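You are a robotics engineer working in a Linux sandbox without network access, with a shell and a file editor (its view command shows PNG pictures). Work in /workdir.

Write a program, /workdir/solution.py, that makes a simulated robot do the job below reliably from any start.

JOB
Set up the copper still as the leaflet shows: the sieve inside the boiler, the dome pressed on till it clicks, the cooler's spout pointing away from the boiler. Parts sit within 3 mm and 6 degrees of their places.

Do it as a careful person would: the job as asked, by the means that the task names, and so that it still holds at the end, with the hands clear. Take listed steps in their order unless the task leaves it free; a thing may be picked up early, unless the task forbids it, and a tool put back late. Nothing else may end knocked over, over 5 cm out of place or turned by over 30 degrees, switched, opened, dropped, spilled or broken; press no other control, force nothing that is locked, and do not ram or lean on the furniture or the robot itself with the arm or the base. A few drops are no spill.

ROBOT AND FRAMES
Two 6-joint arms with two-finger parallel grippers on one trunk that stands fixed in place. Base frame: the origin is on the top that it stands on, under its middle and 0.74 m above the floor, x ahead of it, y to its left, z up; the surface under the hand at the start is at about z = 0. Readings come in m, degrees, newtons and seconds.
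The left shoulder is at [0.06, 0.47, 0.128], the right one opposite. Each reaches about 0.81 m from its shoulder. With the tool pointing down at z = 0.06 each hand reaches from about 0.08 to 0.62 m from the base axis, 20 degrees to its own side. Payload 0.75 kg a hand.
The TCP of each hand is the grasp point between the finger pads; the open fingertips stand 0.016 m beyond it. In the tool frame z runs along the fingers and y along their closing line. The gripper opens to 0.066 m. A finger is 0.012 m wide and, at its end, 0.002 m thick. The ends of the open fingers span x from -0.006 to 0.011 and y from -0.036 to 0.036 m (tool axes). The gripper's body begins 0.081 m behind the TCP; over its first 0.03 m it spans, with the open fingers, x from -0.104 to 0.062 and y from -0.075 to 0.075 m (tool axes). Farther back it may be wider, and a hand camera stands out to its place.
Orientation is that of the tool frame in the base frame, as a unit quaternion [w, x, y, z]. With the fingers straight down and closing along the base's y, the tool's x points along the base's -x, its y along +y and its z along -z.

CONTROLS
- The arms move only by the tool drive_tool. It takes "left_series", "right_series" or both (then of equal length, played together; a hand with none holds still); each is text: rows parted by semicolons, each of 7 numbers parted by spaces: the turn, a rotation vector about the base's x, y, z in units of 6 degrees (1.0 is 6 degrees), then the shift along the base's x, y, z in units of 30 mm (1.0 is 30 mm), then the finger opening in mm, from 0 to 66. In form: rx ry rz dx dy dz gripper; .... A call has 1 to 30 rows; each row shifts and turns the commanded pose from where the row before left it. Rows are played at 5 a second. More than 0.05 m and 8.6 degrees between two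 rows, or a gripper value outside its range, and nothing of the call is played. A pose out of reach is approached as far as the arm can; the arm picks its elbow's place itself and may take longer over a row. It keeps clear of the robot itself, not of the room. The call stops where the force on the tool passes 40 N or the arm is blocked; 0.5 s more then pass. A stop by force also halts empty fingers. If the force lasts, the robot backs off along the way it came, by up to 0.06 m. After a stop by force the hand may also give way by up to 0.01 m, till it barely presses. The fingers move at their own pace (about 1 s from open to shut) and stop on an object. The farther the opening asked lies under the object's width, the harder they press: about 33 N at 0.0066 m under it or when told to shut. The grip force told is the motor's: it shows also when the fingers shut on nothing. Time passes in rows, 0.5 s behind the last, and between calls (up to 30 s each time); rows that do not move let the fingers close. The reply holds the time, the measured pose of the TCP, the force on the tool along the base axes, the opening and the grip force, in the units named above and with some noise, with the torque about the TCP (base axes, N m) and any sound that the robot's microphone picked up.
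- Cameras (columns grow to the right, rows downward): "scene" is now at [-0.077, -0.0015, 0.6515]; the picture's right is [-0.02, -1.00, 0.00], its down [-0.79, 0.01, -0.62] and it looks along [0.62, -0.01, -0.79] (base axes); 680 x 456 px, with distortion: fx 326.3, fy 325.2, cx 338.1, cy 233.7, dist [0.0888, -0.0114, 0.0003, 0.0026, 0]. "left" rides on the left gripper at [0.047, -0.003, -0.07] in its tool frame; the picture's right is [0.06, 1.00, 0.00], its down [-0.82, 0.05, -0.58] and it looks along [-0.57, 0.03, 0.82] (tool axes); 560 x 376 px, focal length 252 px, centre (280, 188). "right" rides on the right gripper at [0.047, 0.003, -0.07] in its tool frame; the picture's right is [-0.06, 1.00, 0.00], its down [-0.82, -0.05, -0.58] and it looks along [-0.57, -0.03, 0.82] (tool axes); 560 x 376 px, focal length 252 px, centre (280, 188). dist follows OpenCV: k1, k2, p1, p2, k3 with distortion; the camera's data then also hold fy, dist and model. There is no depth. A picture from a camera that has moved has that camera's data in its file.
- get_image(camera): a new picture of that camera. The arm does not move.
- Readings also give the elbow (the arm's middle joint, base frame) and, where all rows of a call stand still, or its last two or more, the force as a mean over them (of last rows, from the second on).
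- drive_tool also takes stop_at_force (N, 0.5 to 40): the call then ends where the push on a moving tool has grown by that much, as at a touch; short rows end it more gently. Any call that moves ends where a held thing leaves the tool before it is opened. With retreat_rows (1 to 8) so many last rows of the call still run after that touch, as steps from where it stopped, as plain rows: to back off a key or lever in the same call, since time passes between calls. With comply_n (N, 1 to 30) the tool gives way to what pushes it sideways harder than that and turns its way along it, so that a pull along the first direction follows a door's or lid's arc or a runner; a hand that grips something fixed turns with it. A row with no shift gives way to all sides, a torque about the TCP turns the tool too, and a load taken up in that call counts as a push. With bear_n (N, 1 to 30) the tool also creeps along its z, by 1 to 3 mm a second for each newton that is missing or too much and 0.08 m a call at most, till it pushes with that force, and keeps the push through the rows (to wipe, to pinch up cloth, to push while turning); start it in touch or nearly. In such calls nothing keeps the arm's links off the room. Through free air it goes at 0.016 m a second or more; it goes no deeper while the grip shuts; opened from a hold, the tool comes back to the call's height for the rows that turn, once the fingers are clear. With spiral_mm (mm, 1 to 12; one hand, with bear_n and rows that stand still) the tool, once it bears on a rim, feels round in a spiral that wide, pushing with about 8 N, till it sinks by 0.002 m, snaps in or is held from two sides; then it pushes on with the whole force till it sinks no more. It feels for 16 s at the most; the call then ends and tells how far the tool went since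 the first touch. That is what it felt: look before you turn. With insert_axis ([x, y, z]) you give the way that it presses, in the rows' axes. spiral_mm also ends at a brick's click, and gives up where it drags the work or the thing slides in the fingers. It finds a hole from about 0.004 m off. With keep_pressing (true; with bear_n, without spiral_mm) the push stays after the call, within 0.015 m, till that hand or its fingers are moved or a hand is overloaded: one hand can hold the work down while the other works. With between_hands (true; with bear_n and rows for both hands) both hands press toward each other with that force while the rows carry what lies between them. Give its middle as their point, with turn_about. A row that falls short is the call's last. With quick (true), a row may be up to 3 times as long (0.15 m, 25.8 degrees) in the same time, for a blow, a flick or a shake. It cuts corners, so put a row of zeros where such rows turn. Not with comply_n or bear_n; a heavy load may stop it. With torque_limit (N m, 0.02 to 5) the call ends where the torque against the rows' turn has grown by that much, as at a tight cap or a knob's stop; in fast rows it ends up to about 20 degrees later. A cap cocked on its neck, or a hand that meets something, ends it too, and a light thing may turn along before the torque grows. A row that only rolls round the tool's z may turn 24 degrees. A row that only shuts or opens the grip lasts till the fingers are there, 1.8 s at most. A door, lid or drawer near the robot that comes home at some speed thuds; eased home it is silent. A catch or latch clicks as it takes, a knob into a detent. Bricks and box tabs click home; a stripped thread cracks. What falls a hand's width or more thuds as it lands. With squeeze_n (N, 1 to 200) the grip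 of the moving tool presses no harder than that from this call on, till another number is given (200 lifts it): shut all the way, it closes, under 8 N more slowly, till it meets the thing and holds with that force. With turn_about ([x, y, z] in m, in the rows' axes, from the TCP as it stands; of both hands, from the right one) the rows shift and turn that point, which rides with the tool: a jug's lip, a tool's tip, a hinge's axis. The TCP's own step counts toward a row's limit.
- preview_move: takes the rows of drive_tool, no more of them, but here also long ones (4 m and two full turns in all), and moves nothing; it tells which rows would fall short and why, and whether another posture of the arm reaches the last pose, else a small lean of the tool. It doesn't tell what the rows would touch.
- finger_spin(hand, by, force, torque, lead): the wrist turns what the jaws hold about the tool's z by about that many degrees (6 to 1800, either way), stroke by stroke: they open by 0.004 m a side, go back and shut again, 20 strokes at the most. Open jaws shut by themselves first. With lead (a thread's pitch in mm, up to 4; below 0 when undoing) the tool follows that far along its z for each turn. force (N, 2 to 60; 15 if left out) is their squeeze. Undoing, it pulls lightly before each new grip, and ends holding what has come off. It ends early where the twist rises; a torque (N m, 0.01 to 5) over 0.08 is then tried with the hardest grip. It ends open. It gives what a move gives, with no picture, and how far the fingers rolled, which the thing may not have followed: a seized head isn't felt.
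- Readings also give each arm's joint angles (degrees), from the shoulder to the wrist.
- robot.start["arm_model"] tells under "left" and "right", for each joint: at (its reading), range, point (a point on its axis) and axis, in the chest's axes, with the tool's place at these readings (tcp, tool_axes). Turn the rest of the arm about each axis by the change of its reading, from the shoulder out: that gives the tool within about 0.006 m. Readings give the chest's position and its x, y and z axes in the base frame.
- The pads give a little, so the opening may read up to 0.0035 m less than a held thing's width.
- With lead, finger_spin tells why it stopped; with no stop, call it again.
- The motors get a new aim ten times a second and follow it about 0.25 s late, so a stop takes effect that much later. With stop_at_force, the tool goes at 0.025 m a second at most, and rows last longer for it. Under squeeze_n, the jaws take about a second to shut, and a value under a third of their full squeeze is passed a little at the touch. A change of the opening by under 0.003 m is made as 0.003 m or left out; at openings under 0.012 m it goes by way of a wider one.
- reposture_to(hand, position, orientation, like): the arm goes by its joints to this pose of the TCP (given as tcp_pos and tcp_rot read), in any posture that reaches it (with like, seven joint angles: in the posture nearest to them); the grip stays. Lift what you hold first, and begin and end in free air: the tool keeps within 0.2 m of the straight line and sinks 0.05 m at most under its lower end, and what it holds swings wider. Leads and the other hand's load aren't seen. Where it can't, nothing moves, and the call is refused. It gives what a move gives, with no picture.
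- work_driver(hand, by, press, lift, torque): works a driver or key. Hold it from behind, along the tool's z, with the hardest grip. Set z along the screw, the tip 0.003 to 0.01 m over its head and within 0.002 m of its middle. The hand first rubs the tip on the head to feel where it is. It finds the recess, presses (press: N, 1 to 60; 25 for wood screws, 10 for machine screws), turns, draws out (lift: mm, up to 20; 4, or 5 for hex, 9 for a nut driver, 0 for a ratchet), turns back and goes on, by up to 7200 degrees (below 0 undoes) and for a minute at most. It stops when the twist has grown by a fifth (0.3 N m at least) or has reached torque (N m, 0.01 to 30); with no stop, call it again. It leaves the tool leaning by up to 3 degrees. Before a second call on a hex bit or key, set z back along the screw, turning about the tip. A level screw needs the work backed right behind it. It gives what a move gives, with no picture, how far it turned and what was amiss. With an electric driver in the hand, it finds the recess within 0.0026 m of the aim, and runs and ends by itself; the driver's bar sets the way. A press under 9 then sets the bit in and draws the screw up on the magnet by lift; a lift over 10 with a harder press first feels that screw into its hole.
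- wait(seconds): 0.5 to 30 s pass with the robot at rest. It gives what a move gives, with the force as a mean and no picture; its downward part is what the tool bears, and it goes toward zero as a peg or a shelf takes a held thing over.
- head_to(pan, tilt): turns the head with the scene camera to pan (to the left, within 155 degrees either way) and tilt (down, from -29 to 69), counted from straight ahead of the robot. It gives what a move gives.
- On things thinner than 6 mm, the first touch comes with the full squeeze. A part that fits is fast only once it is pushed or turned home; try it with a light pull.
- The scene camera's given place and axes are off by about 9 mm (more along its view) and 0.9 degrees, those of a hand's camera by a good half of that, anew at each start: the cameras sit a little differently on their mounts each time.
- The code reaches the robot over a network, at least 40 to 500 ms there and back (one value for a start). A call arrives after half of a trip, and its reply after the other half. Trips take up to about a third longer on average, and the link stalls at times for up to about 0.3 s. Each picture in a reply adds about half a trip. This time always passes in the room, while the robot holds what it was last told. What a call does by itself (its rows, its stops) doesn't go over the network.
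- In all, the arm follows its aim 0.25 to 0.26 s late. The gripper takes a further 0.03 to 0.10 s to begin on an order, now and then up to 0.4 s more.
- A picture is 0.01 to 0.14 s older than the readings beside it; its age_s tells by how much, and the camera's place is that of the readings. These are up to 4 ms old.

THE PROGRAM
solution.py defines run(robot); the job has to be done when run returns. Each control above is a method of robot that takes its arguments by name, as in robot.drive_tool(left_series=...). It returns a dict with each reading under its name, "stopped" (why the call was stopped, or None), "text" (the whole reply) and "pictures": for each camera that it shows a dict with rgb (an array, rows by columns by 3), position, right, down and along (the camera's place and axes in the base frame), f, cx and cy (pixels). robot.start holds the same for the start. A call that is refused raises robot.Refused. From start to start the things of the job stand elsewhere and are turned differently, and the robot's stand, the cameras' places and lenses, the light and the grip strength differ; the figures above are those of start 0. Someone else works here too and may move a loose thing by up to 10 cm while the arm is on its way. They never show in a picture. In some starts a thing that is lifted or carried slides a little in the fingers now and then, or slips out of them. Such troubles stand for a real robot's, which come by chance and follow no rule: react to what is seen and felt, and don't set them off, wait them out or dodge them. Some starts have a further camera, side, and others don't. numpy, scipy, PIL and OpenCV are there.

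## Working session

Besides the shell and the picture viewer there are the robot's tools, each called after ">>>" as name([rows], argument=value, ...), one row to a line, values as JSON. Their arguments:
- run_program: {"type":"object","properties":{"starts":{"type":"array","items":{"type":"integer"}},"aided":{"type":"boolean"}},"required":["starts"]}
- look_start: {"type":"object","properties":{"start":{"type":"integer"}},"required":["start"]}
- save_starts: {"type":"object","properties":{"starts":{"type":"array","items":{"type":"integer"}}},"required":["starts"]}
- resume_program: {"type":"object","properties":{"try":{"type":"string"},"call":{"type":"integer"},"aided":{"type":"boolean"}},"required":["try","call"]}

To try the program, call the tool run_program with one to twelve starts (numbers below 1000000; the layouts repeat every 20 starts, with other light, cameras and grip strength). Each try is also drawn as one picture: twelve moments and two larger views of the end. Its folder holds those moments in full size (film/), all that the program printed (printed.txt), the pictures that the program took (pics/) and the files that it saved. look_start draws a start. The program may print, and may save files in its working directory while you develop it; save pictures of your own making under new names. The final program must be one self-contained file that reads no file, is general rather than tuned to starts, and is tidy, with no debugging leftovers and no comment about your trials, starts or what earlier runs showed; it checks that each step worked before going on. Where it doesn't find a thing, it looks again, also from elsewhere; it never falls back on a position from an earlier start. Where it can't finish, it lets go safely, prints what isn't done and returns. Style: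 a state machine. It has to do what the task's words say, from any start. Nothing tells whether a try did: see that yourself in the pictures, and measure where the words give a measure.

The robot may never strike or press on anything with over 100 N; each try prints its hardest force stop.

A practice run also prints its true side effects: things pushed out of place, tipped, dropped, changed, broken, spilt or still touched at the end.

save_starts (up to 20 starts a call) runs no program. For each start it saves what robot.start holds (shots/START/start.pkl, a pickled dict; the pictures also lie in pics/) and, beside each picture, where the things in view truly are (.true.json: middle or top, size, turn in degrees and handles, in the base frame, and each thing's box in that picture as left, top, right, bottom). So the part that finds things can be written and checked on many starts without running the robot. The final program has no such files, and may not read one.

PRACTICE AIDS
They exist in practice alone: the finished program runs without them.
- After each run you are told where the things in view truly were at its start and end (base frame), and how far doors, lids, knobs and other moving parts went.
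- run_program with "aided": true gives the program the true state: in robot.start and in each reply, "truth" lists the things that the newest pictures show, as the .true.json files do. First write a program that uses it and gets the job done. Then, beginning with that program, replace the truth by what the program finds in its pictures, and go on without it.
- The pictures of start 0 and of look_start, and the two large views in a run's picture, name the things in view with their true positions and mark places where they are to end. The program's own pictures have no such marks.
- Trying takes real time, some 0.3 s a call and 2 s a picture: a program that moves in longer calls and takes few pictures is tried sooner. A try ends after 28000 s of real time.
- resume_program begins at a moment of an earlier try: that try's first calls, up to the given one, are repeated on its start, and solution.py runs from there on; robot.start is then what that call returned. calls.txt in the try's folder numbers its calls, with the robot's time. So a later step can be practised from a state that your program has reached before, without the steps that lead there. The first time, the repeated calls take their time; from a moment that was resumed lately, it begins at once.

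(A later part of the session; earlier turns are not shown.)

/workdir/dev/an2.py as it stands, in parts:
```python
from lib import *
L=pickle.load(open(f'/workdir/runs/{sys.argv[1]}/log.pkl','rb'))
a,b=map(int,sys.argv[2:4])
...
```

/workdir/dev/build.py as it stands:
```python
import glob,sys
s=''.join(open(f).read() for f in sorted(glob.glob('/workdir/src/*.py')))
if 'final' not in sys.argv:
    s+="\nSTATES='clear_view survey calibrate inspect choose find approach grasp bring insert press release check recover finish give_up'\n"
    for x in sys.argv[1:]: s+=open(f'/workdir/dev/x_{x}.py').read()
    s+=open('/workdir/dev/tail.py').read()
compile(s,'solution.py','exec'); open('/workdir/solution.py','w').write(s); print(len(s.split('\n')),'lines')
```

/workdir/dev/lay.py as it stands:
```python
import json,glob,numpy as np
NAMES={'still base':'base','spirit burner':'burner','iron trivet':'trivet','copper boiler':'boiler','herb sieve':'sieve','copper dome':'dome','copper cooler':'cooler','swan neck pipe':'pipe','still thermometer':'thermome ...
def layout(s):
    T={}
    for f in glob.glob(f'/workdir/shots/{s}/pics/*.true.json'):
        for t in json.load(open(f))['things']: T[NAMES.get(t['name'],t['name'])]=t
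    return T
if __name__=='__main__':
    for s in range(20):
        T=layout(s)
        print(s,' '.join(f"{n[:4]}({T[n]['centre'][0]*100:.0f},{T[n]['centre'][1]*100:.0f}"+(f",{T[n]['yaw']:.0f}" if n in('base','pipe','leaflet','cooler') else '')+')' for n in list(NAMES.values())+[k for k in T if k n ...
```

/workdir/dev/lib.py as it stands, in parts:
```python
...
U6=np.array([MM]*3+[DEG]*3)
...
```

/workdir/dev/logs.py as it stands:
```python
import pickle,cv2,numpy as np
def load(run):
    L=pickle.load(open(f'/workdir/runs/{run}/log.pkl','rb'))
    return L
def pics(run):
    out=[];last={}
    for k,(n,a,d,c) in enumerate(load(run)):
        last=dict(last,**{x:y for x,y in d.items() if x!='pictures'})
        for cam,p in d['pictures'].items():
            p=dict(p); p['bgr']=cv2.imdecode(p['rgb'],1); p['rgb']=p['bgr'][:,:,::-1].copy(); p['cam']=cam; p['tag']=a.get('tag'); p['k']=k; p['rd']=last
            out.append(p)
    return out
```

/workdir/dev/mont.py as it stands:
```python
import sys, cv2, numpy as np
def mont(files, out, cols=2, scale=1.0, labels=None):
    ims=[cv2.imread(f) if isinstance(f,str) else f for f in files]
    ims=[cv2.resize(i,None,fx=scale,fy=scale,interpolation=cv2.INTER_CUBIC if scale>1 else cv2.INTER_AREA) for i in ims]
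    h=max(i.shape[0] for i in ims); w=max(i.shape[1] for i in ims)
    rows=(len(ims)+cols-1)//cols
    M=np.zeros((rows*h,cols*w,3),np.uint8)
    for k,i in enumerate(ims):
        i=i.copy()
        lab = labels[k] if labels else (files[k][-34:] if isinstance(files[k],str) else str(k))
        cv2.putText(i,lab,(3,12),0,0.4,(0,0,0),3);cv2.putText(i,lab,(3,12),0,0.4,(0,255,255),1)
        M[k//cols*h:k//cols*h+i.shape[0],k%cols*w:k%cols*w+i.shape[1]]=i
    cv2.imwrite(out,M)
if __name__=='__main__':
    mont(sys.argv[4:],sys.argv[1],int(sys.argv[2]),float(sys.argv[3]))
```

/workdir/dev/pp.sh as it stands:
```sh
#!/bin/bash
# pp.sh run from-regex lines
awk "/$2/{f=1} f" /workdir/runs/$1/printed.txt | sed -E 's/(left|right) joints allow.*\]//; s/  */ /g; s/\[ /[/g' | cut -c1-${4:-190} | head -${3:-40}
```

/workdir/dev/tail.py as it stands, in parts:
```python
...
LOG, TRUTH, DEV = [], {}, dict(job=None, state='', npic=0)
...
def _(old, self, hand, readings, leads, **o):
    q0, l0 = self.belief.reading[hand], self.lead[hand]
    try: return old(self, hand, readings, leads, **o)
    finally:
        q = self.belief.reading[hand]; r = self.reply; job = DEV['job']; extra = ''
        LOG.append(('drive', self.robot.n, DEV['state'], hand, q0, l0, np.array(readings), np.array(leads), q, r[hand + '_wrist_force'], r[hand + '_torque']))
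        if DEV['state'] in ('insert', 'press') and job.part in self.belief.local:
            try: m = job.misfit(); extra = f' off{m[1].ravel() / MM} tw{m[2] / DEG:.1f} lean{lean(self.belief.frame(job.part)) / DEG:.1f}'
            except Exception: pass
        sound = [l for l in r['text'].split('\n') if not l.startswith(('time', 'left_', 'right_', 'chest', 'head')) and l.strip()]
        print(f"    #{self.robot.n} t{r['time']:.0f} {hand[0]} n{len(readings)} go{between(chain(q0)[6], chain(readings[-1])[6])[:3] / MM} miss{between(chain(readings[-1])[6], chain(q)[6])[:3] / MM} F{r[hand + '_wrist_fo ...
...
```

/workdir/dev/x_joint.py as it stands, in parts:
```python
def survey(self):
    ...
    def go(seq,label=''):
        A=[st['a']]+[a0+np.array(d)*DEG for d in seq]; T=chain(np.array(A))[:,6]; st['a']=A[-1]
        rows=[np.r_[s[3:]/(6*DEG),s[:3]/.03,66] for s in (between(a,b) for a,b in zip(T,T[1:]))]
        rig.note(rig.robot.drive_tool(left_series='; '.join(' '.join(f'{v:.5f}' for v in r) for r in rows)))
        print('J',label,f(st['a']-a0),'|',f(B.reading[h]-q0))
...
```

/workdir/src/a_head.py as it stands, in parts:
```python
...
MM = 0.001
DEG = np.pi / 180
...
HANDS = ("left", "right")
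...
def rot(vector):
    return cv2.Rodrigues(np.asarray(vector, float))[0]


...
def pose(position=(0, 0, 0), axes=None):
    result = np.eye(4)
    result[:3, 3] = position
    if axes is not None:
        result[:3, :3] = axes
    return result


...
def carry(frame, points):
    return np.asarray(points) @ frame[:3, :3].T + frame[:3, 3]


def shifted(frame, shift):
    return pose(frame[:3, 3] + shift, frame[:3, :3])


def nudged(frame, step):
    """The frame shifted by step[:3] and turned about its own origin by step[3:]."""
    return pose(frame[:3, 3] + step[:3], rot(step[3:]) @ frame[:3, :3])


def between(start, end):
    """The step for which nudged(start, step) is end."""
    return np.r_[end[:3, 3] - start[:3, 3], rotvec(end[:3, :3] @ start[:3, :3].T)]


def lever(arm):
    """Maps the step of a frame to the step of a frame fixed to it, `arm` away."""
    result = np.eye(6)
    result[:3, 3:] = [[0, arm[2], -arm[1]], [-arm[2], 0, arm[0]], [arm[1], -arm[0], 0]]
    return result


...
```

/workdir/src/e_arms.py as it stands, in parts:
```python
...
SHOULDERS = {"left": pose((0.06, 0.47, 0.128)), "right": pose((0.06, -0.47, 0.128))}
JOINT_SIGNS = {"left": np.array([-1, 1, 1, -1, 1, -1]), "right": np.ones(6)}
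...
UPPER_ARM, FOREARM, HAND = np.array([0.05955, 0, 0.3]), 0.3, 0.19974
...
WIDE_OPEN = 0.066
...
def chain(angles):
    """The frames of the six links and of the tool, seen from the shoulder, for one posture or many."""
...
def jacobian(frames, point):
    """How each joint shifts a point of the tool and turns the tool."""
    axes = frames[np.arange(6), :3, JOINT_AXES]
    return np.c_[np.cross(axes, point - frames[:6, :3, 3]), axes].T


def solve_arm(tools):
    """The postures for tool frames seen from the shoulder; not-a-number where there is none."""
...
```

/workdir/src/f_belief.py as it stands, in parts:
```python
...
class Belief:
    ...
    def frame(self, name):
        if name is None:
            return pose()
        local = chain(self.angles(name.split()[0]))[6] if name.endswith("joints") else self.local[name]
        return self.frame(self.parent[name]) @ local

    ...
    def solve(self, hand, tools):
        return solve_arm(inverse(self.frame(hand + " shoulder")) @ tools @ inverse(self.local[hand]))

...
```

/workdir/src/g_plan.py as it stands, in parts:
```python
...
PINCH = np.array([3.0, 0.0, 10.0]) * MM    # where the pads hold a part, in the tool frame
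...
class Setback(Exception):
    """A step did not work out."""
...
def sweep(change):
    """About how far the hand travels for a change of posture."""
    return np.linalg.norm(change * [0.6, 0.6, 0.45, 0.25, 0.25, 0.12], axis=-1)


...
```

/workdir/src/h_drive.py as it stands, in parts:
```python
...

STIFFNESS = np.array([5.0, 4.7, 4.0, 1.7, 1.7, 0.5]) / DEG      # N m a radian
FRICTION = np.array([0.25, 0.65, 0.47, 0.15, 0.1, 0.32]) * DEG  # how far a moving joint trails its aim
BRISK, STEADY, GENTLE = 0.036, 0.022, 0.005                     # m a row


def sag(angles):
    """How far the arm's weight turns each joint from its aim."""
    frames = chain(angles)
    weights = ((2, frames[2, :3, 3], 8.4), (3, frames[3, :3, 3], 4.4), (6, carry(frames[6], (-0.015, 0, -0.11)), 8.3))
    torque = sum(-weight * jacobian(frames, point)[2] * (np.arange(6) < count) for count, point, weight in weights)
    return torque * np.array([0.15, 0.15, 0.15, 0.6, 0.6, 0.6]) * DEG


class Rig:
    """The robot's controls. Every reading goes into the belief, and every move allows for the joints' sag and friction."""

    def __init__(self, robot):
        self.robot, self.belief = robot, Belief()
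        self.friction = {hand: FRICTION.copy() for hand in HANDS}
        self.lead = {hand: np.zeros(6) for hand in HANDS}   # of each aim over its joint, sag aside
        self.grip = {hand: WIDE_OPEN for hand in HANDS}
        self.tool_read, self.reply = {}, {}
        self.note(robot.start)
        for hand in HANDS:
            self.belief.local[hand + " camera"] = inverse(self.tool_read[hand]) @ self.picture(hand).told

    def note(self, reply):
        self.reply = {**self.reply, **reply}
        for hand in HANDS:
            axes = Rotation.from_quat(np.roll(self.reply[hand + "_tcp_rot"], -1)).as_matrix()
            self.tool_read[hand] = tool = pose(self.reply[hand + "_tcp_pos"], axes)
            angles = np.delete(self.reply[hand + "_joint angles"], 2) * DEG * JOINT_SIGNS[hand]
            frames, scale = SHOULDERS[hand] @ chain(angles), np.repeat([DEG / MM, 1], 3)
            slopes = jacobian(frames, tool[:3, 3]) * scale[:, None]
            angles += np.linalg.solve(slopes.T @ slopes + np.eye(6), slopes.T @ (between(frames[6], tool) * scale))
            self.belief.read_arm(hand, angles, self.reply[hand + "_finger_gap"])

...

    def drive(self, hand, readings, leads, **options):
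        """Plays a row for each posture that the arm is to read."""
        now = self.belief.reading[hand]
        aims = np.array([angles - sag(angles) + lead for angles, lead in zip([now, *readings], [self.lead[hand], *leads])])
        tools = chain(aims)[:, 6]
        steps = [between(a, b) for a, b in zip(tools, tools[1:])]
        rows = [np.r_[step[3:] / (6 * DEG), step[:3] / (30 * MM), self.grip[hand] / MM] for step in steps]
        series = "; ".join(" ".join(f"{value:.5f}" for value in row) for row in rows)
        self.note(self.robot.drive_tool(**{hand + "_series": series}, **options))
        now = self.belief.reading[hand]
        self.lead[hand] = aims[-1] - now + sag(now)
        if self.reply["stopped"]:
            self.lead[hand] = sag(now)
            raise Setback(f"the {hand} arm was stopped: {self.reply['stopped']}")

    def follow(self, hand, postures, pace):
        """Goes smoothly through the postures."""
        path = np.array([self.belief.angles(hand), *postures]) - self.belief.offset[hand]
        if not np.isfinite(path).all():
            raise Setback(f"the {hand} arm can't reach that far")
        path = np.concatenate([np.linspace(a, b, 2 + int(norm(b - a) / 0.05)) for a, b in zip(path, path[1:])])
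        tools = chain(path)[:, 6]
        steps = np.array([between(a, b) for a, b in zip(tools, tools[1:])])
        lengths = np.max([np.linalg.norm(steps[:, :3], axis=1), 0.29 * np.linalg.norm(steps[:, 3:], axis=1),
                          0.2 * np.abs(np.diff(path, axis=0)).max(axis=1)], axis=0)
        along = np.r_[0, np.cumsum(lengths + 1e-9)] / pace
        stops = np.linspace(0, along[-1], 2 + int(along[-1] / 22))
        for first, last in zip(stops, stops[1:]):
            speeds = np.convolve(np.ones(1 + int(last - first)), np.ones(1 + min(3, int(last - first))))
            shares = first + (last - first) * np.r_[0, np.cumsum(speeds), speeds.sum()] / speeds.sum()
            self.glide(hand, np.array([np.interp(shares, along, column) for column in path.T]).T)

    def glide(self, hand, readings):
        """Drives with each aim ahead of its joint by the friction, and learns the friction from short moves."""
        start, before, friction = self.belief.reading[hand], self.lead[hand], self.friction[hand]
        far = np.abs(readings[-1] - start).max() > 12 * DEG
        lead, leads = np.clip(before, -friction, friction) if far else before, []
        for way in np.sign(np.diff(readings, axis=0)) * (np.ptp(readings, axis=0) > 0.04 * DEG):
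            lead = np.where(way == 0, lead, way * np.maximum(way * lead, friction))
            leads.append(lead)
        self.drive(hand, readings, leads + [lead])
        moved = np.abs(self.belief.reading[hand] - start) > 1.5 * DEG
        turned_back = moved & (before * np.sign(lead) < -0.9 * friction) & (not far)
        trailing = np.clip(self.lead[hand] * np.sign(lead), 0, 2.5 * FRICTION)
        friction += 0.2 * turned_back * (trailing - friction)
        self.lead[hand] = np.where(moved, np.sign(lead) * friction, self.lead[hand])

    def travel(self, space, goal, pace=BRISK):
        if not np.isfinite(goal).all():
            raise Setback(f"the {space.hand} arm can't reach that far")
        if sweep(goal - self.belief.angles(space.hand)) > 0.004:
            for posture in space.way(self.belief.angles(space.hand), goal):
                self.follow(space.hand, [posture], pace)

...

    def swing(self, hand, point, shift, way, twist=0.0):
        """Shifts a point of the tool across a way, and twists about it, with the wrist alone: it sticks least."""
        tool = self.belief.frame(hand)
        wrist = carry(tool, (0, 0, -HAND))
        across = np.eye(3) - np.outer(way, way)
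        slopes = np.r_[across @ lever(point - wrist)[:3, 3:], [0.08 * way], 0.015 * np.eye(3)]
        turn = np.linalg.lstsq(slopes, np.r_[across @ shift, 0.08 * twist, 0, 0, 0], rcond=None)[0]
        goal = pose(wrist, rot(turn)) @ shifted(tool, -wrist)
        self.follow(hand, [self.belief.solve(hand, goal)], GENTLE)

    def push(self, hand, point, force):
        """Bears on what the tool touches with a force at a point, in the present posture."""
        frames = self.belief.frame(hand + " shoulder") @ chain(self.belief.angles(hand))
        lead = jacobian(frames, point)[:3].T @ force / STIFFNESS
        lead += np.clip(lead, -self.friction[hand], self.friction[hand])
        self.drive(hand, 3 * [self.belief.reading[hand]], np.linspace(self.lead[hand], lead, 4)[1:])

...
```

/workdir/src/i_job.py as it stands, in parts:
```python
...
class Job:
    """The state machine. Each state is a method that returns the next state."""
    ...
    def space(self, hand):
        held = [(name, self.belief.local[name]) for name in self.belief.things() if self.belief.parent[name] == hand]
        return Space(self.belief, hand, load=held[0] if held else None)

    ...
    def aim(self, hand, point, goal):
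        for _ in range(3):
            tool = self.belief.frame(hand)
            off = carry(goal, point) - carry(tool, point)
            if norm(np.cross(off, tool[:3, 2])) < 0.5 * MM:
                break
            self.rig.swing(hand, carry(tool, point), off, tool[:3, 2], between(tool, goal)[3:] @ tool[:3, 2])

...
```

View /workdir/start0/pics/000_scene.png

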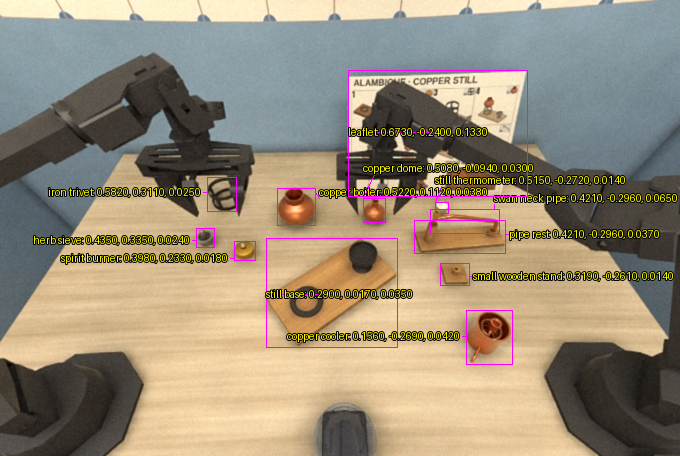

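```bash
cd /workdir/dev; export OMP_NUM_THREADS=1 OPENBLAS_NUM_THREADS=1; cat > an3.py <<'E'
from lib import *
L=pickle.load(open(f'/workdir/runs/{sys.argv[1]}/log.pkl','rb'))
f=lambda v:' '.join(f'{x:5.2f}' for x in v)
h='left'
def angles(r):
    tool=pose(r[h+'_tcp_pos'],Rotation.from_quat(np.roll(r[h+'_tcp_rot'],-1)).as_matrix())
    a=np.delete(r[h+'_joint angles'],2)*DEG*JOINT_SIGNS[h]
    F,sc=SHOULDERS[h]@chain(a),np.repeat([DEG/MM,1],3)
    S=jacobian(F,tool[:3,3])*sc[:,None]
    return a+np.linalg.solve(S.T@S+np.eye(6),S.T@(between(F[6],tool)*sc))
q0=None;cmd=None
for r in L:
    if r[0]=='call' and r[3] in('drive_tool','wait') and r[2]=='survey':
        d=r[5]; q=angles(d); F=SHOULDERS[h]@chain(q)
        if q0 is None: q0=q; cmd=chain(q)[6]
        elif r[3]=='drive_tool':
            for row in r[4]['left_series'].split(';'):
                v=np.array(row.split(),float); cmd=nudged(cmd,np.r_[v[3:6]*.03,v[:3]*6*DEG])
        tau=-jacobian(F,F[6,:3,3]).T@np.r_[d[h+'_wrist_force'],d[h+'_torque']]
        print(r[1],f((solve_arm(cmd)-q0)[3:4]/DEG),'|',f((q-q0)/DEG),'|',f(tau))
E
python an3.py 008_start0; tail -c 4200 ../runs/008_start0/printed.txt | head -20 | cut -c1-300
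```

```text
11  0.00 |  0.00  0.00  0.00  0.00  0.00  0.00 |  0.02 -0.57 -1.11  0.10 -0.63  0.06
12  0.00 |  0.01  0.02 -0.02 -0.02 -0.01  0.05 |  0.04 -0.56 -1.36  0.09 -0.82  0.03
13  0.00 |  0.02  0.01 -0.03 -0.06 -0.04  0.01 |  0.07 -0.29 -1.32  0.12 -0.91  0.05
14  0.00 |  0.01  0.02 -0.05 -0.06 -0.05  0.01 | -0.10 -0.16 -0.95  0.01 -0.72  0.04
15  0.00 |  0.00  0.04 -0.09 -0.06 -0.01  0.05 | -0.29  0.04 -0.78 -0.08 -0.65  0.03
16  0.00 | -0.01  0.04 -0.11 -0.11 -0.02  0.06 |  0.16 -0.23 -0.73  0.13 -0.47  0.04
17  0.00 | -0.01  0.05 -0.14 -0.11 -0.02  0.06 | -0.41  0.01 -0.72 -0.13 -0.60  0.04
18  0.00 | -0.02  0.09 -0.20 -0.11 -0.01  0.05 |  0.13 -0.04 -0.55  0.09 -0.44  0.04
19  0.00 | -0.03  0.06 -0.15 -0.10 -0.09  0.04 | -0.24 -0.19 -0.73 -0.06 -0.47  0.07
20  0.00 | -0.04  0.09 -0.19 -0.10 -0.08  0.04 | -0.46 -0.04 -0.31 -0.17 -0.26 -0.00
21  0.00 | -0.03  0.10 -0.20 -0.10 -0.09  0.05 |  0.20  0.14 -0.32  0.11 -0.31  0.04
22  0.10 | -0.04  0.10 -0.20 -0.02  0.01  0.11 | -0.18 -0.15 -0.85  0.07 -0.55  0.09
23  0.21 | -0.04  0.13 -0.25  0.01  0.10  0.21 | -0.04 -0.09 -0.78  0.05 -0.51  0.08
24  0.31 | -0.06  0.16 -0.28  0.12  0.26  0.35 |  0.31 -0.57 -0.95  0.22 -0.42  0.04
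25  0.42 | -0.06  0.15 -0.26  0.18  0.37  0.47 | -0.23 -0.18 -0.91  0.01 -0.60  0.09
26  0.52 | -0.06  0.15 -0.26  0.18  0.37  0.47 | -0.01 -0.87 -0.79  0.11 -0.21  0.07
27  0.63 | -0.03  0.15 -0.29  0.20  0.53  0.77 |  0.10 -0.10 -0.44  0.14 -0.26  0.09
28  0.73 | -0.03  0.15 -0.29  0.21  0.53  0.82 | -0.33 -0.02 -0.03 -0.09 -0.01  0.06
29  0.83 | -0.03  0.17 -0.30  0.25  0.58  1.15 |  0.30 -0.31 -0.11  0.15  0.06  0.03
30  0.94 | -0.04  0.18 -0.31  0.34  0.69  1.14 |  0.28  0.27 -0.60  0.16 -0.55  0.04
31  1.04 | -0.03  0.18 -0.32  0.43  0.92  1.15 |  0.14  0.00 -0.63  0.13 -0.45  0.02
32  1.15 | -0.02  0.17 -0.32  0.45  1.02  1.65 | -0.06 -0.06 -0.24  0.07 -0.13  0.06
33  1.25 | -0.01  0.20 -0.31  1.21  1.10  1.67 | -0.02  0.24 -0.09 -0.01 -0.16 -0.00
34  1.15 | -0.01  0.20 -0.31  1.21  1.10  1.67 |  0.24  0.05 -0.07  0.07 -0.12 -0.01
35  1.04 | -0.01  0.20 -0.31  1.21  1.10  1.67 | -0.15 -0.15 -0.69 -0.03 -0.46  0.01
36  0.94 |  0.00  0.16 -0.32  0.77  0.79  1.58 | -0.36 -0.23 -0.33 -0.19 -0.19 -0.05
37  0.83 |  0.00  0.18 -0.34  0.77  0.78  1.58 |  0.13 -0.08 -0.24  0.01 -0.19 -0.08
38  0.73 | -0.00  0.20 -0.37  0.77  0.82  1.48 |  0.28  0.02 -0.72  0.09 -0.58 -0.09
39  0.63 |  0.01  0.22 -0.40  0.78  0.83  1.48 | -0.28  0.24 -0.31 -0.19 -0.36 -0.08
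40  0.52 | -0.01  0.22 -0.39  0.43  0.53  1.37 |  0.24 -0.04 -0.48  0.10 -0.40 -0.05
41  0.42 | -0.00  0.23 -0.40  0.42  0.52  1.33 | -0.20  0.20 -0.39 -0.13 -0.46 -0.06
42  0.31 | -0.01  0.24 -0.42  0.43  0.52  1.25 | -0.20 -0.51 -1.13 -0.05 -0.60 -0.07
43  0.21 | -0.01  0.23 -0.40  0.05  0.04  1.16 | -0.04  0.19  0.19 -0.12  0.01 -0.09
44  0.10 | -0.01  0.24 -0.41  0.07  0.03  0.96 | -0.24 -0.08 -0.26 -0.12 -0.18 -0.04
45  0.00 | -0.03  0.25 -0.42  0.10 -0.12  0.64 | -0.26  0.39  0.35 -0.17  0.04 -0.06
46 -0.10 | -0.00  0.27 -0.44  0.04 -0.10  0.65 | -0.14  0.14 -0.11 -0.10 -0.15 -0.04
47 -0.21 | -0.00  0.28 -0.43  0.04 -0.10  0.65 | -0.02  0.29 -0.10 -0.06 -0.24 -0.06
48 -0.21 | -0.00  0.28 -0.43  0.04 -0.10  0.65 |  0.23  0.52  0.21  0.06 -0.10 -0.07
49 -0.21 | -0.01  0.29 -0.43  0.04 -0.11  0.65 | -0.27 -0.05 -0.28 -0.11 -0.23 -0.02
50 -0.21 | -0.01  0.29 -0.43  0.04 -0.11  0.65 | -0.32  0.33  0.12 -0.14 -0.08 -0.01
51  1.04 | -0.02  0.30 -0.36  0.77  0.83  0.96 |  0.40  0.25  0.65  0.23  0.36  0.09
52 -1.05 | -0.02  0.29 -0.37 -0.93 -0.71 -0.22 | -0.07 -0.46 -1.15 -0.04 -0.67 -0.08
53  1.04 | -0.00  0.28 -0.38  0.78  0.85  0.97 | -0.06  0.36  0.18  0.01  0.00  0.08
54 -1.05 | -0.04  0.33 -0.41 -0.91 -0.52 -0.23 |  0.36 -0.37 -0.68  0.08 -0.39 -0.09
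55  1.04 | -0.00  0.31 -0.41  0.79  1.10  1.18 | -0.09 -0.15 -0.66  0.05 -0.40  0.06
56 -1.05 | -0.00  0.31 -0.36 -1.03 -0.96 -0.16 | -0.10  0.28 -0.11 -0.10 -0.26 -0.04
57  0.52 | -0.03  0.26 -0.31  0.36 -0.07  0.46 |  0.06  0.22  0.95  0.05  0.69  0.07
58 -0.52 |  0.01  0.33 -0.32 -0.41 -0.73  0.20 |  0.02  0.57  0.62 -0.11  0.15 -0.09
59  0.52 | -0.01  0.33 -0.33  0.16  0.51  0.65 |  0.10 -0.39 -0.37  0.10 -0.09  0.04
60 -0.52 |  0.01  0.34 -0.34 -0.41 -0.38  0.26 | -0.35  0.09 -0.67 -0.19 -0.54 -0.09
61  0.52 | -0.02  0.30 -0.32  0.39  0.35  0.29 | -0.24  0.07 -0.28 -0.06 -0.22  0.06
ck (most recent call last):
  File "solution.py", line 1655, in run
    job = DEV['job'] = Job(Spy(robot)); job.run()
                                        ~~~~~~~^^
  File "solution.py", line 1364, in run
    state = state()
  File "solution.py", line 1615, in <lambda>
    setattr(cls, name, functools.wraps(old)(lambda *a, **k: f(old, *a, **k)))
                                                            ~^^^^^^^^^^^^^^
  File "solution.py", line 1645, in _
    out = old(self, *a)
  File "solution.py", line 1583, in survey
    go([o*3]*2,'far'); go([o*2,o,z,z],'back')
    ~~^^^^^^^^^^^^^^^
  File "solution.py", line 1571, in go
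    rig.note(rig.robot.drive_tool(left_series='; '.join(' '.join(f'{v:.5f}' for v in r) for r in rows)))
             ~~~~~~~~~~~~~~~~~~~~^^^^^^^^^^^^^^^^^^^^^^^^^^^^^^^^^^^^^^^^^^^^^^^^^^^^^^^^^^^^^^^^^^^^^^
  File "solution.py", line 1605, in call
    rep = getattr(s.r, name)(**a); s.n += 1; s.keep(rep)
```

```bash
cd /workdir; cat > dev/x_joint.py <<'E'
def survey(self):
    rig=self.rig; B=self.belief; h='left'
    rig.follow(h,[np.array([-40,15,80,5,75,10])*DEG],BRISK)
    q0=B.reading[h].copy(); st=dict(a=q0-sag(q0)+rig.lead[h]); a0=st['a'].copy()
    def go(seq,label=''):
        A=[st['a']]+[a0+np.array(d)*DEG for d in seq]; T=chain(np.array(A))[:,6]; st['a']=A[-1]
        rows=[np.r_[s[3:]/(6*DEG),s[:3]/.03,66] for s in (between(a,b) for a,b in zip(T,T[1:]))]
        rig.note(rig.robot.drive_tool(left_series='; '.join(' '.join(f'{v:.5f}' for v in r) for r in rows)))
        LOG.append(('J',label,st['a'],B.reading[h].copy(),np.r_[rig.reply[h+'_wrist_force'],rig.reply[h+'_torque']]))
    z=np.zeros(6); o=np.ones(6)
    for j in range(6):
        w=np.eye(6)[j]
        for v in list(np.arange(1,21)*.1)+list(2-np.arange(1,31)*.1)+list(-1+np.arange(1,11)*.1): go([w*v]*3,f'ramp{j}')
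    R=np.random.default_rng(0)
    for k in range(14):
        d=R.normal(size=6)*.5
        go([d+o*2*np.array([1,1,-1,-1,1,1])],'far'); go([d+o*np.array([1,1,-1,-1,1,1]),d,d,d],'back')
    for k in range(14):
        d=R.normal(size=6)*.5
        go([d+(-1)**i*a*np.array([.5,1,-.8,-.4,.4,.7]) for i,a in enumerate(np.linspace(1,0,12)) for _ in range(2)],'dither')
    return None
Job.survey = survey
E
python dev/build.py joint
```

```text
1659 lines
```

>>> run_program(starts=[0], aided=true)

```text
start 0: the program ran to its end; ended at 604 s after 413 calls; force stops 0; side effects: none; picture: runs/009_start0/film.png
truly, at the start (base frame, m): still base middle [0.29, 0.017, 0.035], turned -54.0 degrees; spirit burner middle [0.398, 0.233, 0.018], turned 116.0 degrees; iron trivet middle [0.582, 0.311, 0.025], turned 33.0 degrees; copper boiler middle [0.522, 0.112, 0.038], turned -120.0 degrees; herb sieve middle [0.435, 0.335, 0.024], turned -170.0 degrees; copper cooler middle [0.156, -0.269, 0.042], turned 142.0 degrees; swan neck pipe middle [0.421, -0.296, 0.065], turned -85.0 degrees; still thermometer middle [0.515, -0.272, 0.014], turned 155.0 degrees; copper dome middle [0.508, -0.094, 0.03], turned 38.0 degrees; small wooden stand middle [0.319, -0.261, 0.014], turned -90.0 degrees; pipe rest middle [0.421, -0.296, 0.037], turned -85.0 degrees; leaflet middle [0.673, -0.24, 0.133], turned -92.0 degrees
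truly, at the end (base frame, m): still base middle [0.29, 0.017, 0.035], turned -54.0 degrees; spirit burner middle [0.398, 0.233, 0.018], turned 116.0 degrees; iron trivet middle [0.582, 0.311, 0.025], turned 33.0 degrees; copper boiler middle [0.522, 0.112, 0.038], turned -120.0 degrees; herb sieve middle [0.435, 0.335, 0.024], turned -170.0 degrees; copper cooler middle [0.156, -0.269, 0.042], turned 142.0 degrees; swan neck pipe middle [0.421, -0.296, 0.065], turned -85.0 degrees; still thermometer middle [0.515, -0.272, 0.014], turned 155.0 degrees; copper dome middle [0.508, -0.094, 0.03], turned 38.0 degrees; small wooden stand middle [0.319, -0.261, 0.014], turned -90.0 degrees; pipe rest middle [0.421, -0.296, 0.037], turned -85.0 degrees
```

```bash
cd /workdir/dev; export OMP_NUM_THREADS=1 OPENBLAS_NUM_THREADS=1; python -c "import matplotlib; print(matplotlib.__version__)"; cat > an4.py <<'E'
from lib import *
L=[r for r in pickle.load(open(f'/workdir/runs/{sys.argv[1]}/log.pkl','rb')) if r[0]=='J']
im=np.full((900,1500,3),255,np.uint8)
cols=[(0,0,255),(0,160,0),(255,0,0),(0,180,220),(200,0,200),(120,120,0)]
for j in range(6):
    S=[r for r in L if r[1]==f'ramp{j}']
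    A=np.array([r[2] for r in S]);Q=np.array([r[3] for r in S]);W=np.array([r[4] for r in S])
    T=np.array([-jacobian(chain(q),chain(q)[6,:3,3]).T@w for q,w in zip(Q,W)])
    ref=A[-1]+sag(Q[-1])
    ox,oy=(j%3)*500+10,(j//3)*450+280
    def pl(v,c,t=1): cv2.polylines(im,[np.c_[ox+np.arange(len(v))*8,oy-v*120].astype(np.int32)],False,c,t,cv2.LINE_AA)
    pl((A[:,j]-A[-1,j])/DEG,(0,0,0)); pl(0*A[:,0],(180,180,180))
    for k in range(6): pl((Q[:,k]-ref[k])/DEG,cols[k],1+(k==j))
    pl(T[:,j]*[.5,.3,.3,1,1,5][j],(130,130,130),2)
cv2.imwrite('/workdir/tmp/a.png',im)
for lab in('back','dither'):
    S=[r for r in L if r[1]==lab]
    A=np.array([r[2] for r in S]);Q=np.array([r[3] for r in S])
    E=np.array([q-a-sag(q) for a,q in zip(A,Q)])/DEG
    C=np.array([between(chain(a+sag(q))[6],chain(q)[6])/U6 for a,q in zip(A,Q)])
    print(lab,E.mean(0),E.std(0),C.mean(0),C.std(0))
E
python an4.py 009_start0
```

```text
back [ 0.25  0.69 -0.53 -0.17  0.06  0.57] [0.07 0.14 0.2  0.12 0.15 0.11] [ 2.78 -0.37 -2.7   0.12  0.25 -0.29] [0.44 0.57 0.43 0.08 0.15 0.08]
dither [-0.04  0.13 -0.28  0.    0.06  0.12] [0.07 0.06 0.12 0.08 0.11 0.11] [ 0.59 -0.88  0.51 -0.03 -0.08 -0.15] [0.54 0.57 0.71 0.11 0.1  0.1 ]Traceback (most recent call last):
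  File "<string>", line 1, in <module>
    import matplotlib; print(matplotlib.__version__)
    ^^^^^^^^^^^^^^^^^
ModuleNotFoundError: No module named 'matplotlib'
```

View /workdir/tmp/a.png

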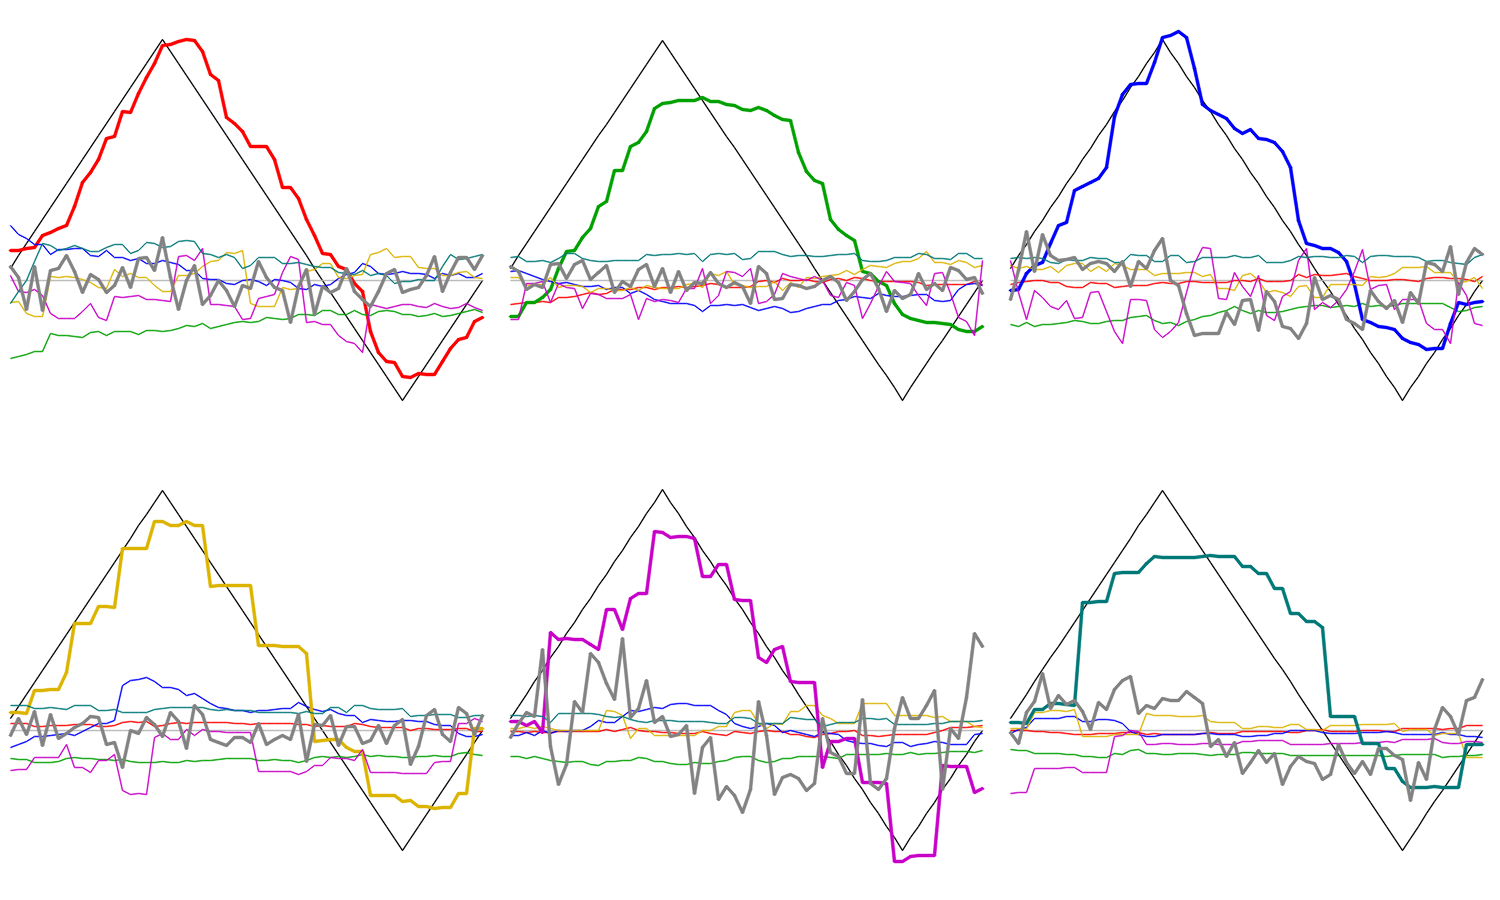

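```bash
cd /workdir; python - <<'E'
s=open('dev/x_joint.py').read()
a=s.index("    z=np.zeros(6)")
s=s[:a]+'''    z=np.zeros(6); o=np.ones(6); e=np.eye(6)[5]
    def wig(d): return [d+e*1.0,d-e*1.0,d+e*1.0,d-e*1.0,d]
    for j in range(6):
        w=np.eye(6)[j]
        for v in list(np.arange(1,21)*.1)+list(2-np.arange(1,31)*.1)+list(-1+np.arange(1,11)*.1): go(wig(w*v),f'ramp{j}')
    R=np.random.default_rng(0)
    for k in range(14):
        d=R.normal(size=6)*.5
        go([d+o*2*np.array([1,1,-1,-1,1,1])],'far'); go([d+o*np.array([1,1,-1,-1,1,1]),d]+wig(d),'back')
    for k in range(14):
        d=R.normal(size=6)*.5
        go([d+(-1)**i*a*np.array([.5,1,-.8,-.4,.4,0])+e*s for i,a in enumerate(np.linspace(1,0,12)) for s in (1,-1)]+wig(d),'dither')
    return None
Job.survey = survey
'''
open('dev/x_joint.py','w').write(s)
E
python dev/build.py joint
```

```text
1660 lines
```

>>> run_program(starts=[0], aided=true)

```text
start 0: the program ran to its end; ended at 772 s after 413 calls; force stops 0; side effects: none; picture: runs/010_start0/film.png
truly, at the start (base frame, m): still base middle [0.29, 0.017, 0.035], turned -54.0 degrees; spirit burner middle [0.398, 0.233, 0.018], turned 116.0 degrees; iron trivet middle [0.582, 0.311, 0.025], turned 33.0 degrees; copper boiler middle [0.522, 0.112, 0.038], turned -120.0 degrees; herb sieve middle [0.435, 0.335, 0.024], turned -170.0 degrees; copper cooler middle [0.156, -0.269, 0.042], turned 142.0 degrees; swan neck pipe middle [0.421, -0.296, 0.065], turned -85.0 degrees; still thermometer middle [0.515, -0.272, 0.014], turned 155.0 degrees; copper dome middle [0.508, -0.094, 0.03], turned 38.0 degrees; small wooden stand middle [0.319, -0.261, 0.014], turned -90.0 degrees; pipe rest middle [0.421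, -0.296, 0.037], turned -85.0 degrees; leaflet middle [0.673, -0.24, 0.133], turned -92.0 degrees
truly, at the end (base frame, m): still base middle [0.29, 0.017, 0.035], turned -54.0 degrees; spirit burner middle [0.398, 0.233, 0.018], turned 116.0 degrees; iron trivet middle [0.582, 0.311, 0.025], turned 33.0 degrees; copper boiler middle [0.522, 0.112, 0.038], turned -120.0 degrees; herb sieve middle [0.435, 0.335, 0.024], turned -170.0 degrees; copper cooler middle [0.156, -0.269, 0.042], turned 142.0 degrees; swan neck pipe middle [0.421, -0.296, 0.065], turned -85.0 degrees; still thermometer middle [0.515, -0.272, 0.014], turned 155.0 degrees; copper dome middle [0.508, -0.094, 0.03], turned 38.0 degrees; small wooden stand middle [0.319, -0.261, 0.014], turned -90.0 degrees; pipe rest middle [0.421, -0.296, 0.037], turned -85.0 degrees
```

```bash
cd /workdir/dev; export OMP_NUM_THREADS=1 OPENBLAS_NUM_THREADS=1; python an4.py 010_start0
```

```text
back [ 0.3   0.29  0.14 -0.04 -0.45 -1.05] [0.04 0.08 0.1  0.12 0.12 0.12] [ 2.37  1.05 -2.92 -0.24  0.05  1.3 ] [0.33 0.5  0.31 0.11 0.12 0.11]
dither [ 0.16 -0.09  0.17 -0.06 -0.25 -0.92] [0.04 0.08 0.11 0.1  0.16 0.13] [ 0.76  0.76 -0.13 -0.33 -0.05  1.04] [0.45 0.4  0.54 0.12 0.14 0.14]
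```

View /workdir/tmp/a.png

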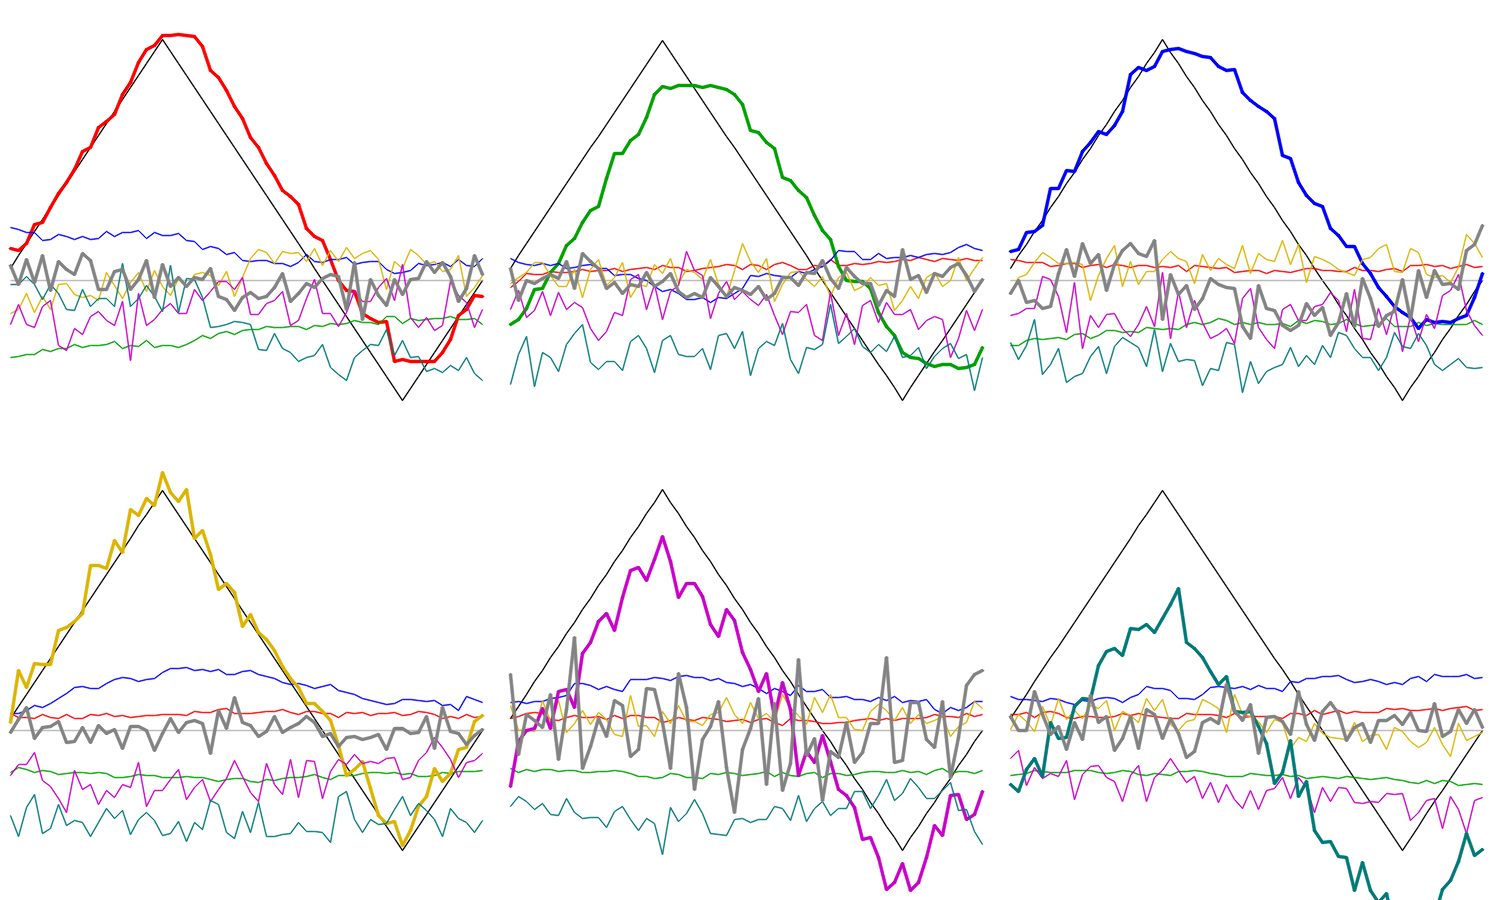

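```bash
cd /workdir
python - <<'E'
import re
def sub(f,a,b):
    s=open(f).read(); assert s.count(a)==1,(f,a,s.count(a)); open(f,'w').write(s.replace(a,b))
f='src/h_drive.py'
sub(f,"""STIFFNESS = np.array([5.0, 4.7, 4.0, 1.7, 1.7, 0.5]) / DEG      # N m a radian
FRICTION = np.array([0.25, 0.65, 0.47, 0.15, 0.1, 0.32]) * DEG  # how far a moving joint trails its aim
BRISK, STEADY, GENTLE = 0.036, 0.022, 0.005                     # m a row
""","""STIFFNESS = np.array([1.5, 4.7, 4.0, 1.5, 1.7, 0.3]) / DEG      # N m a radian
FRICTION = np.array([0.25, 0.6, 0.45, 0.1, 0.08, 0.32]) * DEG   # how far a moving joint trails its aim
BRISK, STEADY, GENTLE = 0.036, 0.022, 0.005                     # m a row
WIGGLE = np.outer([1, -1, 1, -1, 0], [0, 0, 0, 0, 0, DEG])      # the arm heeds tiny steps only while it is in motion
""")
s=open(f).read()
a=s.index("    def glide("); b=s.index("    def travel(")
s=s[:a]+'''    def glide(self, hand, readings):
        """Drives with each aim ahead of its joint by the friction."""
        lead, leads = np.clip(self.lead[hand], -FRICTION, FRICTION), []
        for way in np.sign(np.diff(readings, axis=0)) * (np.ptp(readings, axis=0) > 0.1 * DEG):
            lead = np.where(way == 0, lead, way * FRICTION)
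            leads.append(lead)
        self.drive(hand, readings, leads + [lead])

'''+s[b:]
a=s.index("    def swing("); b=s.index("    def push(")
s=s[:a]+'''    def inch(self, hand, way, advance, point, shift, twist):
        """Advances a little along a way. Meanwhile the wrist, which sticks least, shifts a point
        of the tool across that way and twists about it."""
        tool = self.belief.frame(hand)
        wrist = carry(tool, (0, 0, -HAND))
        across = np.eye(3) - np.outer(way, way)
        slopes = np.r_[across @ lever(point - wrist)[:3, 3:], [0.08 * way], 0.015 * np.eye(3)]
        turn = np.linalg.lstsq(slopes, np.r_[across @ shift, 0.08 * twist, 0, 0, 0], rcond=None)[0]
        goal = self.belief.solve(hand, pose(wrist + advance * way, rot(turn)) @ shifted(tool, -wrist))
        change = within_reach(hand, goal) - self.belief.angles(hand)
        self.drive(hand, self.belief.reading[hand] + np.outer([0.4, 0.8, 1, 1, 1], change), self.lead[hand] + WIGGLE)

'''+s[b:]
s=s.replace("self.friction[hand]","FRICTION").replace("        self.friction = {hand: FRICTION.copy() for hand in HANDS}\n","")
s=s.replace('''        path = np.array([self.belief.angles(hand), *postures]) - self.belief.offset[hand]
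        if not np.isfinite(path).all():
            raise Setback(f"the {hand} arm can't reach that far")
''','''        path = within_reach(hand, np.array([self.belief.angles(hand), *postures])) - self.belief.offset[hand]
''').replace('''        if not np.isfinite(goal).all():
            raise Setback(f"the {space.hand} arm can't reach that far")
        if sweep(goal -''','''        if sweep(within_reach(space.hand, goal) -''')
s=s.replace('''class Rig:''','''def within_reach(hand, postures):
    if not np.isfinite(postures).all():
        raise Setback(f"the {hand} arm can't reach that far")
    return postures


class Rig:''')
s=s.replace('''def sag(angles):
    """How far the arm's weight turns each joint from its aim."""''','''def sag(angles, load):
    """How far the weight of the arm and of its load turns each joint from its aim."""''')
s=s.replace('''    return torque * np.array([0.15, 0.15, 0.15, 0.6, 0.6, 0.6]) * DEG
''','''    loaded = -load * jacobian(frames, carry(frames[6], PINCH))[2] / STIFFNESS
    return torque * np.array([0.15, 0.15, 0.15, 0.6, 0.6, 0.6]) * DEG + loaded
''')
a=s.index("    def drive("); b=s.index("    def follow(")
s=s[:a]+'''    def drive(self, hand, readings, leads, **options):
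        """Plays a row for each posture that the arm is to read."""
        aims = np.array([self.aim[hand]] + [angles - sag(angles, self.load[hand]) + lead for angles, lead in zip(readings, leads)])
        tools = chain(aims)[:, 6]
        steps = [between(a, b) for a, b in zip(tools, tools[1:])]
        rows = [np.r_[step[3:] / (6 * DEG), step[:3] / (30 * MM), self.grip[hand] / MM] for step in steps]
        series = "; ".join(" ".join(f"{value:.5f}" for value in row) for row in rows)
        self.note(self.robot.drive_tool(**{hand + "_series": series}, **options))
        now = self.belief.reading[hand]
        self.aim[hand] = now if self.reply["stopped"] else aims[-1]
        self.lead[hand] = self.aim[hand] - now + sag(now, self.load[hand])
        if self.reply["stopped"]:
            raise Setback(f"the {hand} arm was stopped: {self.reply['stopped']}")

'''+s[b:]
s=s.replace('''        self.grip = {hand: WIDE_OPEN for hand in HANDS}
''','''        self.grip = dict.fromkeys(HANDS, WIDE_OPEN)
        self.load = dict.fromkeys(HANDS, 0.0)
''').replace('''        self.note(robot.start)
''','''        self.note(robot.start)
        self.aim = {hand: angles - sag(angles, 0) for hand, angles in self.belief.reading.items()}
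''')
s+='''
    def turn_head(self, pan, tilt):
        self.note(self.robot.head_to(pan=pan, tilt=tilt))
'''
open(f,'w').write(s)
E
python - <<'E'
import pickle,json
d=pickle.load(open('/workdir/shots/0/start.pkl','rb')); print([k for k in d], d['head pan, tilt'])
t=json.load(open([f for f in __import__('glob').glob('/workdir/shots/0/pics/*scene*.true.json')][0])); print(json.dumps(t)[:900])
E
dev/pp.sh 007_start0 '== grasp boiler' 8 200; dev/pp.sh 007_start0 '== grasp sieve' 14 260
```

```text
['stopped', 'text', 'time', 'left_tcp_pos', 'left_tcp_rot', 'left_wrist_force', 'left_torque', 'left_finger_gap', 'left_finger_force', 'left_joint angles', 'left_elbow', 'right_tcp_pos', 'right_tcp_rot', 'right_wrist_force', 'right_torque', 'right_finger_gap', 'right_finger_force', 'right_joint angles', 'right_elbow', 'chest position', 'chest axes', 'head pan, tilt', 'pictures', 'arm_model'] [-1.1, 51.9]
{"time_s": 0.0, "things": [{"name": "still base", "centre": [0.29, 0.017, 0.035], "size": [0.27, 0.13, 0.07], "yaw": -54.0, "tilt": 0, "foot_top_z": [0.0, 0.07], "box": [266, 238, 397, 347]}, {"name": "spirit burner", "centre": [0.398, 0.233, 0.018], "size": [0.046, 0.046, 0.035], "yaw": 116.0, "tilt": 0, "foot_top_z": [0.0, 0.035], "box": [234, 241, 255, 260]}, {"name": "iron trivet", "centre": [0.582, 0.311, 0.025], "size": [0.082, 0.082, 0.05], "yaw": 33.0, "tilt": 0, "foot_top_z": [0.0, 0.05], "box": [207, 177, 236, 211]}, {"name": "copper boiler", "centre": [0.522, 0.112, 0.038], "size": [0.1, 0.1, 0.076], "yaw": -120.0, "tilt": 0, "foot_top_z": [0.0, 0.076], "box": [277, 188, 315, 225]}, {"name": "herb sieve", "centre": [0.435, 0.335, 0.024], "size": [0.04, 0.04, 0.047], "yaw": -170.0, "tilt": 0, "foot_top_z": [0.0, 0.047], "box": [196, 228, 214, 247]}, {"name": "copper cooler",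 "c
== grasp boiler #152 cpu10 
 #153 t290 l n2 go[0. 0. 0.] miss[1.47 -1.38 0.9 ] F[-2.3, 1.0, 0.1] gap46.6/33.1 
 fit#154 l boiler q0.74x476 d[0.07 -0.42 -0.19 -0. -0.11 -0. ] m0.8
 #155 t294 l n12 go[0.24 0.12 34.97] miss[-3.13 2.07 -8.47] F[0.8, 0.3, -5.3] gap46.6/33.3 
 fit#156 l boiler q0.77x475 d[0.65 -0.6 -0.08 -0.45 -0.47 0.01] m1.7
 est boiler [505.07 110.81 26.93] lean0.7 in base [53.41 242.02 27.71 -0.45 0.69 -65.96] truth ([0.518, 0.114, 0.065], [0.026, 0.104], 1, -120.0)
 in hand [-0.28 0.34 0.83 -0.19 -0.63 0.23]
== bring boiler #156 cpu10 
== grasp sieve #193 cpu12 
 #194 t353 l n2 go[0. 0. 0.] miss[-0.48 -0.31 -0. ] F[-1.3, 0.1, 4.5] gap10.0/33.1 
 fit#195 l sieve q0.68x227 d[1.24 -1.06 0.53 -1.42 -3.25 0.01] m4.3
 #196 t356 l n12 go[0.1 0.11 34.95] miss[-1.5 0.29 -0.56] F[-0.3, 0.6, -2.8] gap10.0/33.3 
 fit#197 l sieve q0.66x214 d[0.52 -0.23 0.48 -1.02 -2.66 0.02] m2.0
 est sieve [423.12 329.75 35.75] lean6.3 in base [-172.29 302.86 37.21 7.47 -0.05 -115.2 ] truth ([0.433, 0.334, 0.058], [0.034, 0.082], 0, -172.0)
 in hand [-2.93 0.14 -2.73 -0.15 -6.4 0.39]
== bring sieve #197 cpu12 
 #198 t360 l n11 go[-20.97 -97.94 70.74] miss[5.38 9.92 -8.23] F[-0.8, 0.9, -0.7] gap0.0/25.0 stopped in row 9 (left hand): the held thing left the tool; the commanded pose is now the measured one
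Traceback (most recent call last):
 File "solution.py", line 1640, in run
 job = DEV['job'] = Job(Spy(robot)); job.run()
 ~~~~~~~^^
 File "solution.py", line 1364, in run
```

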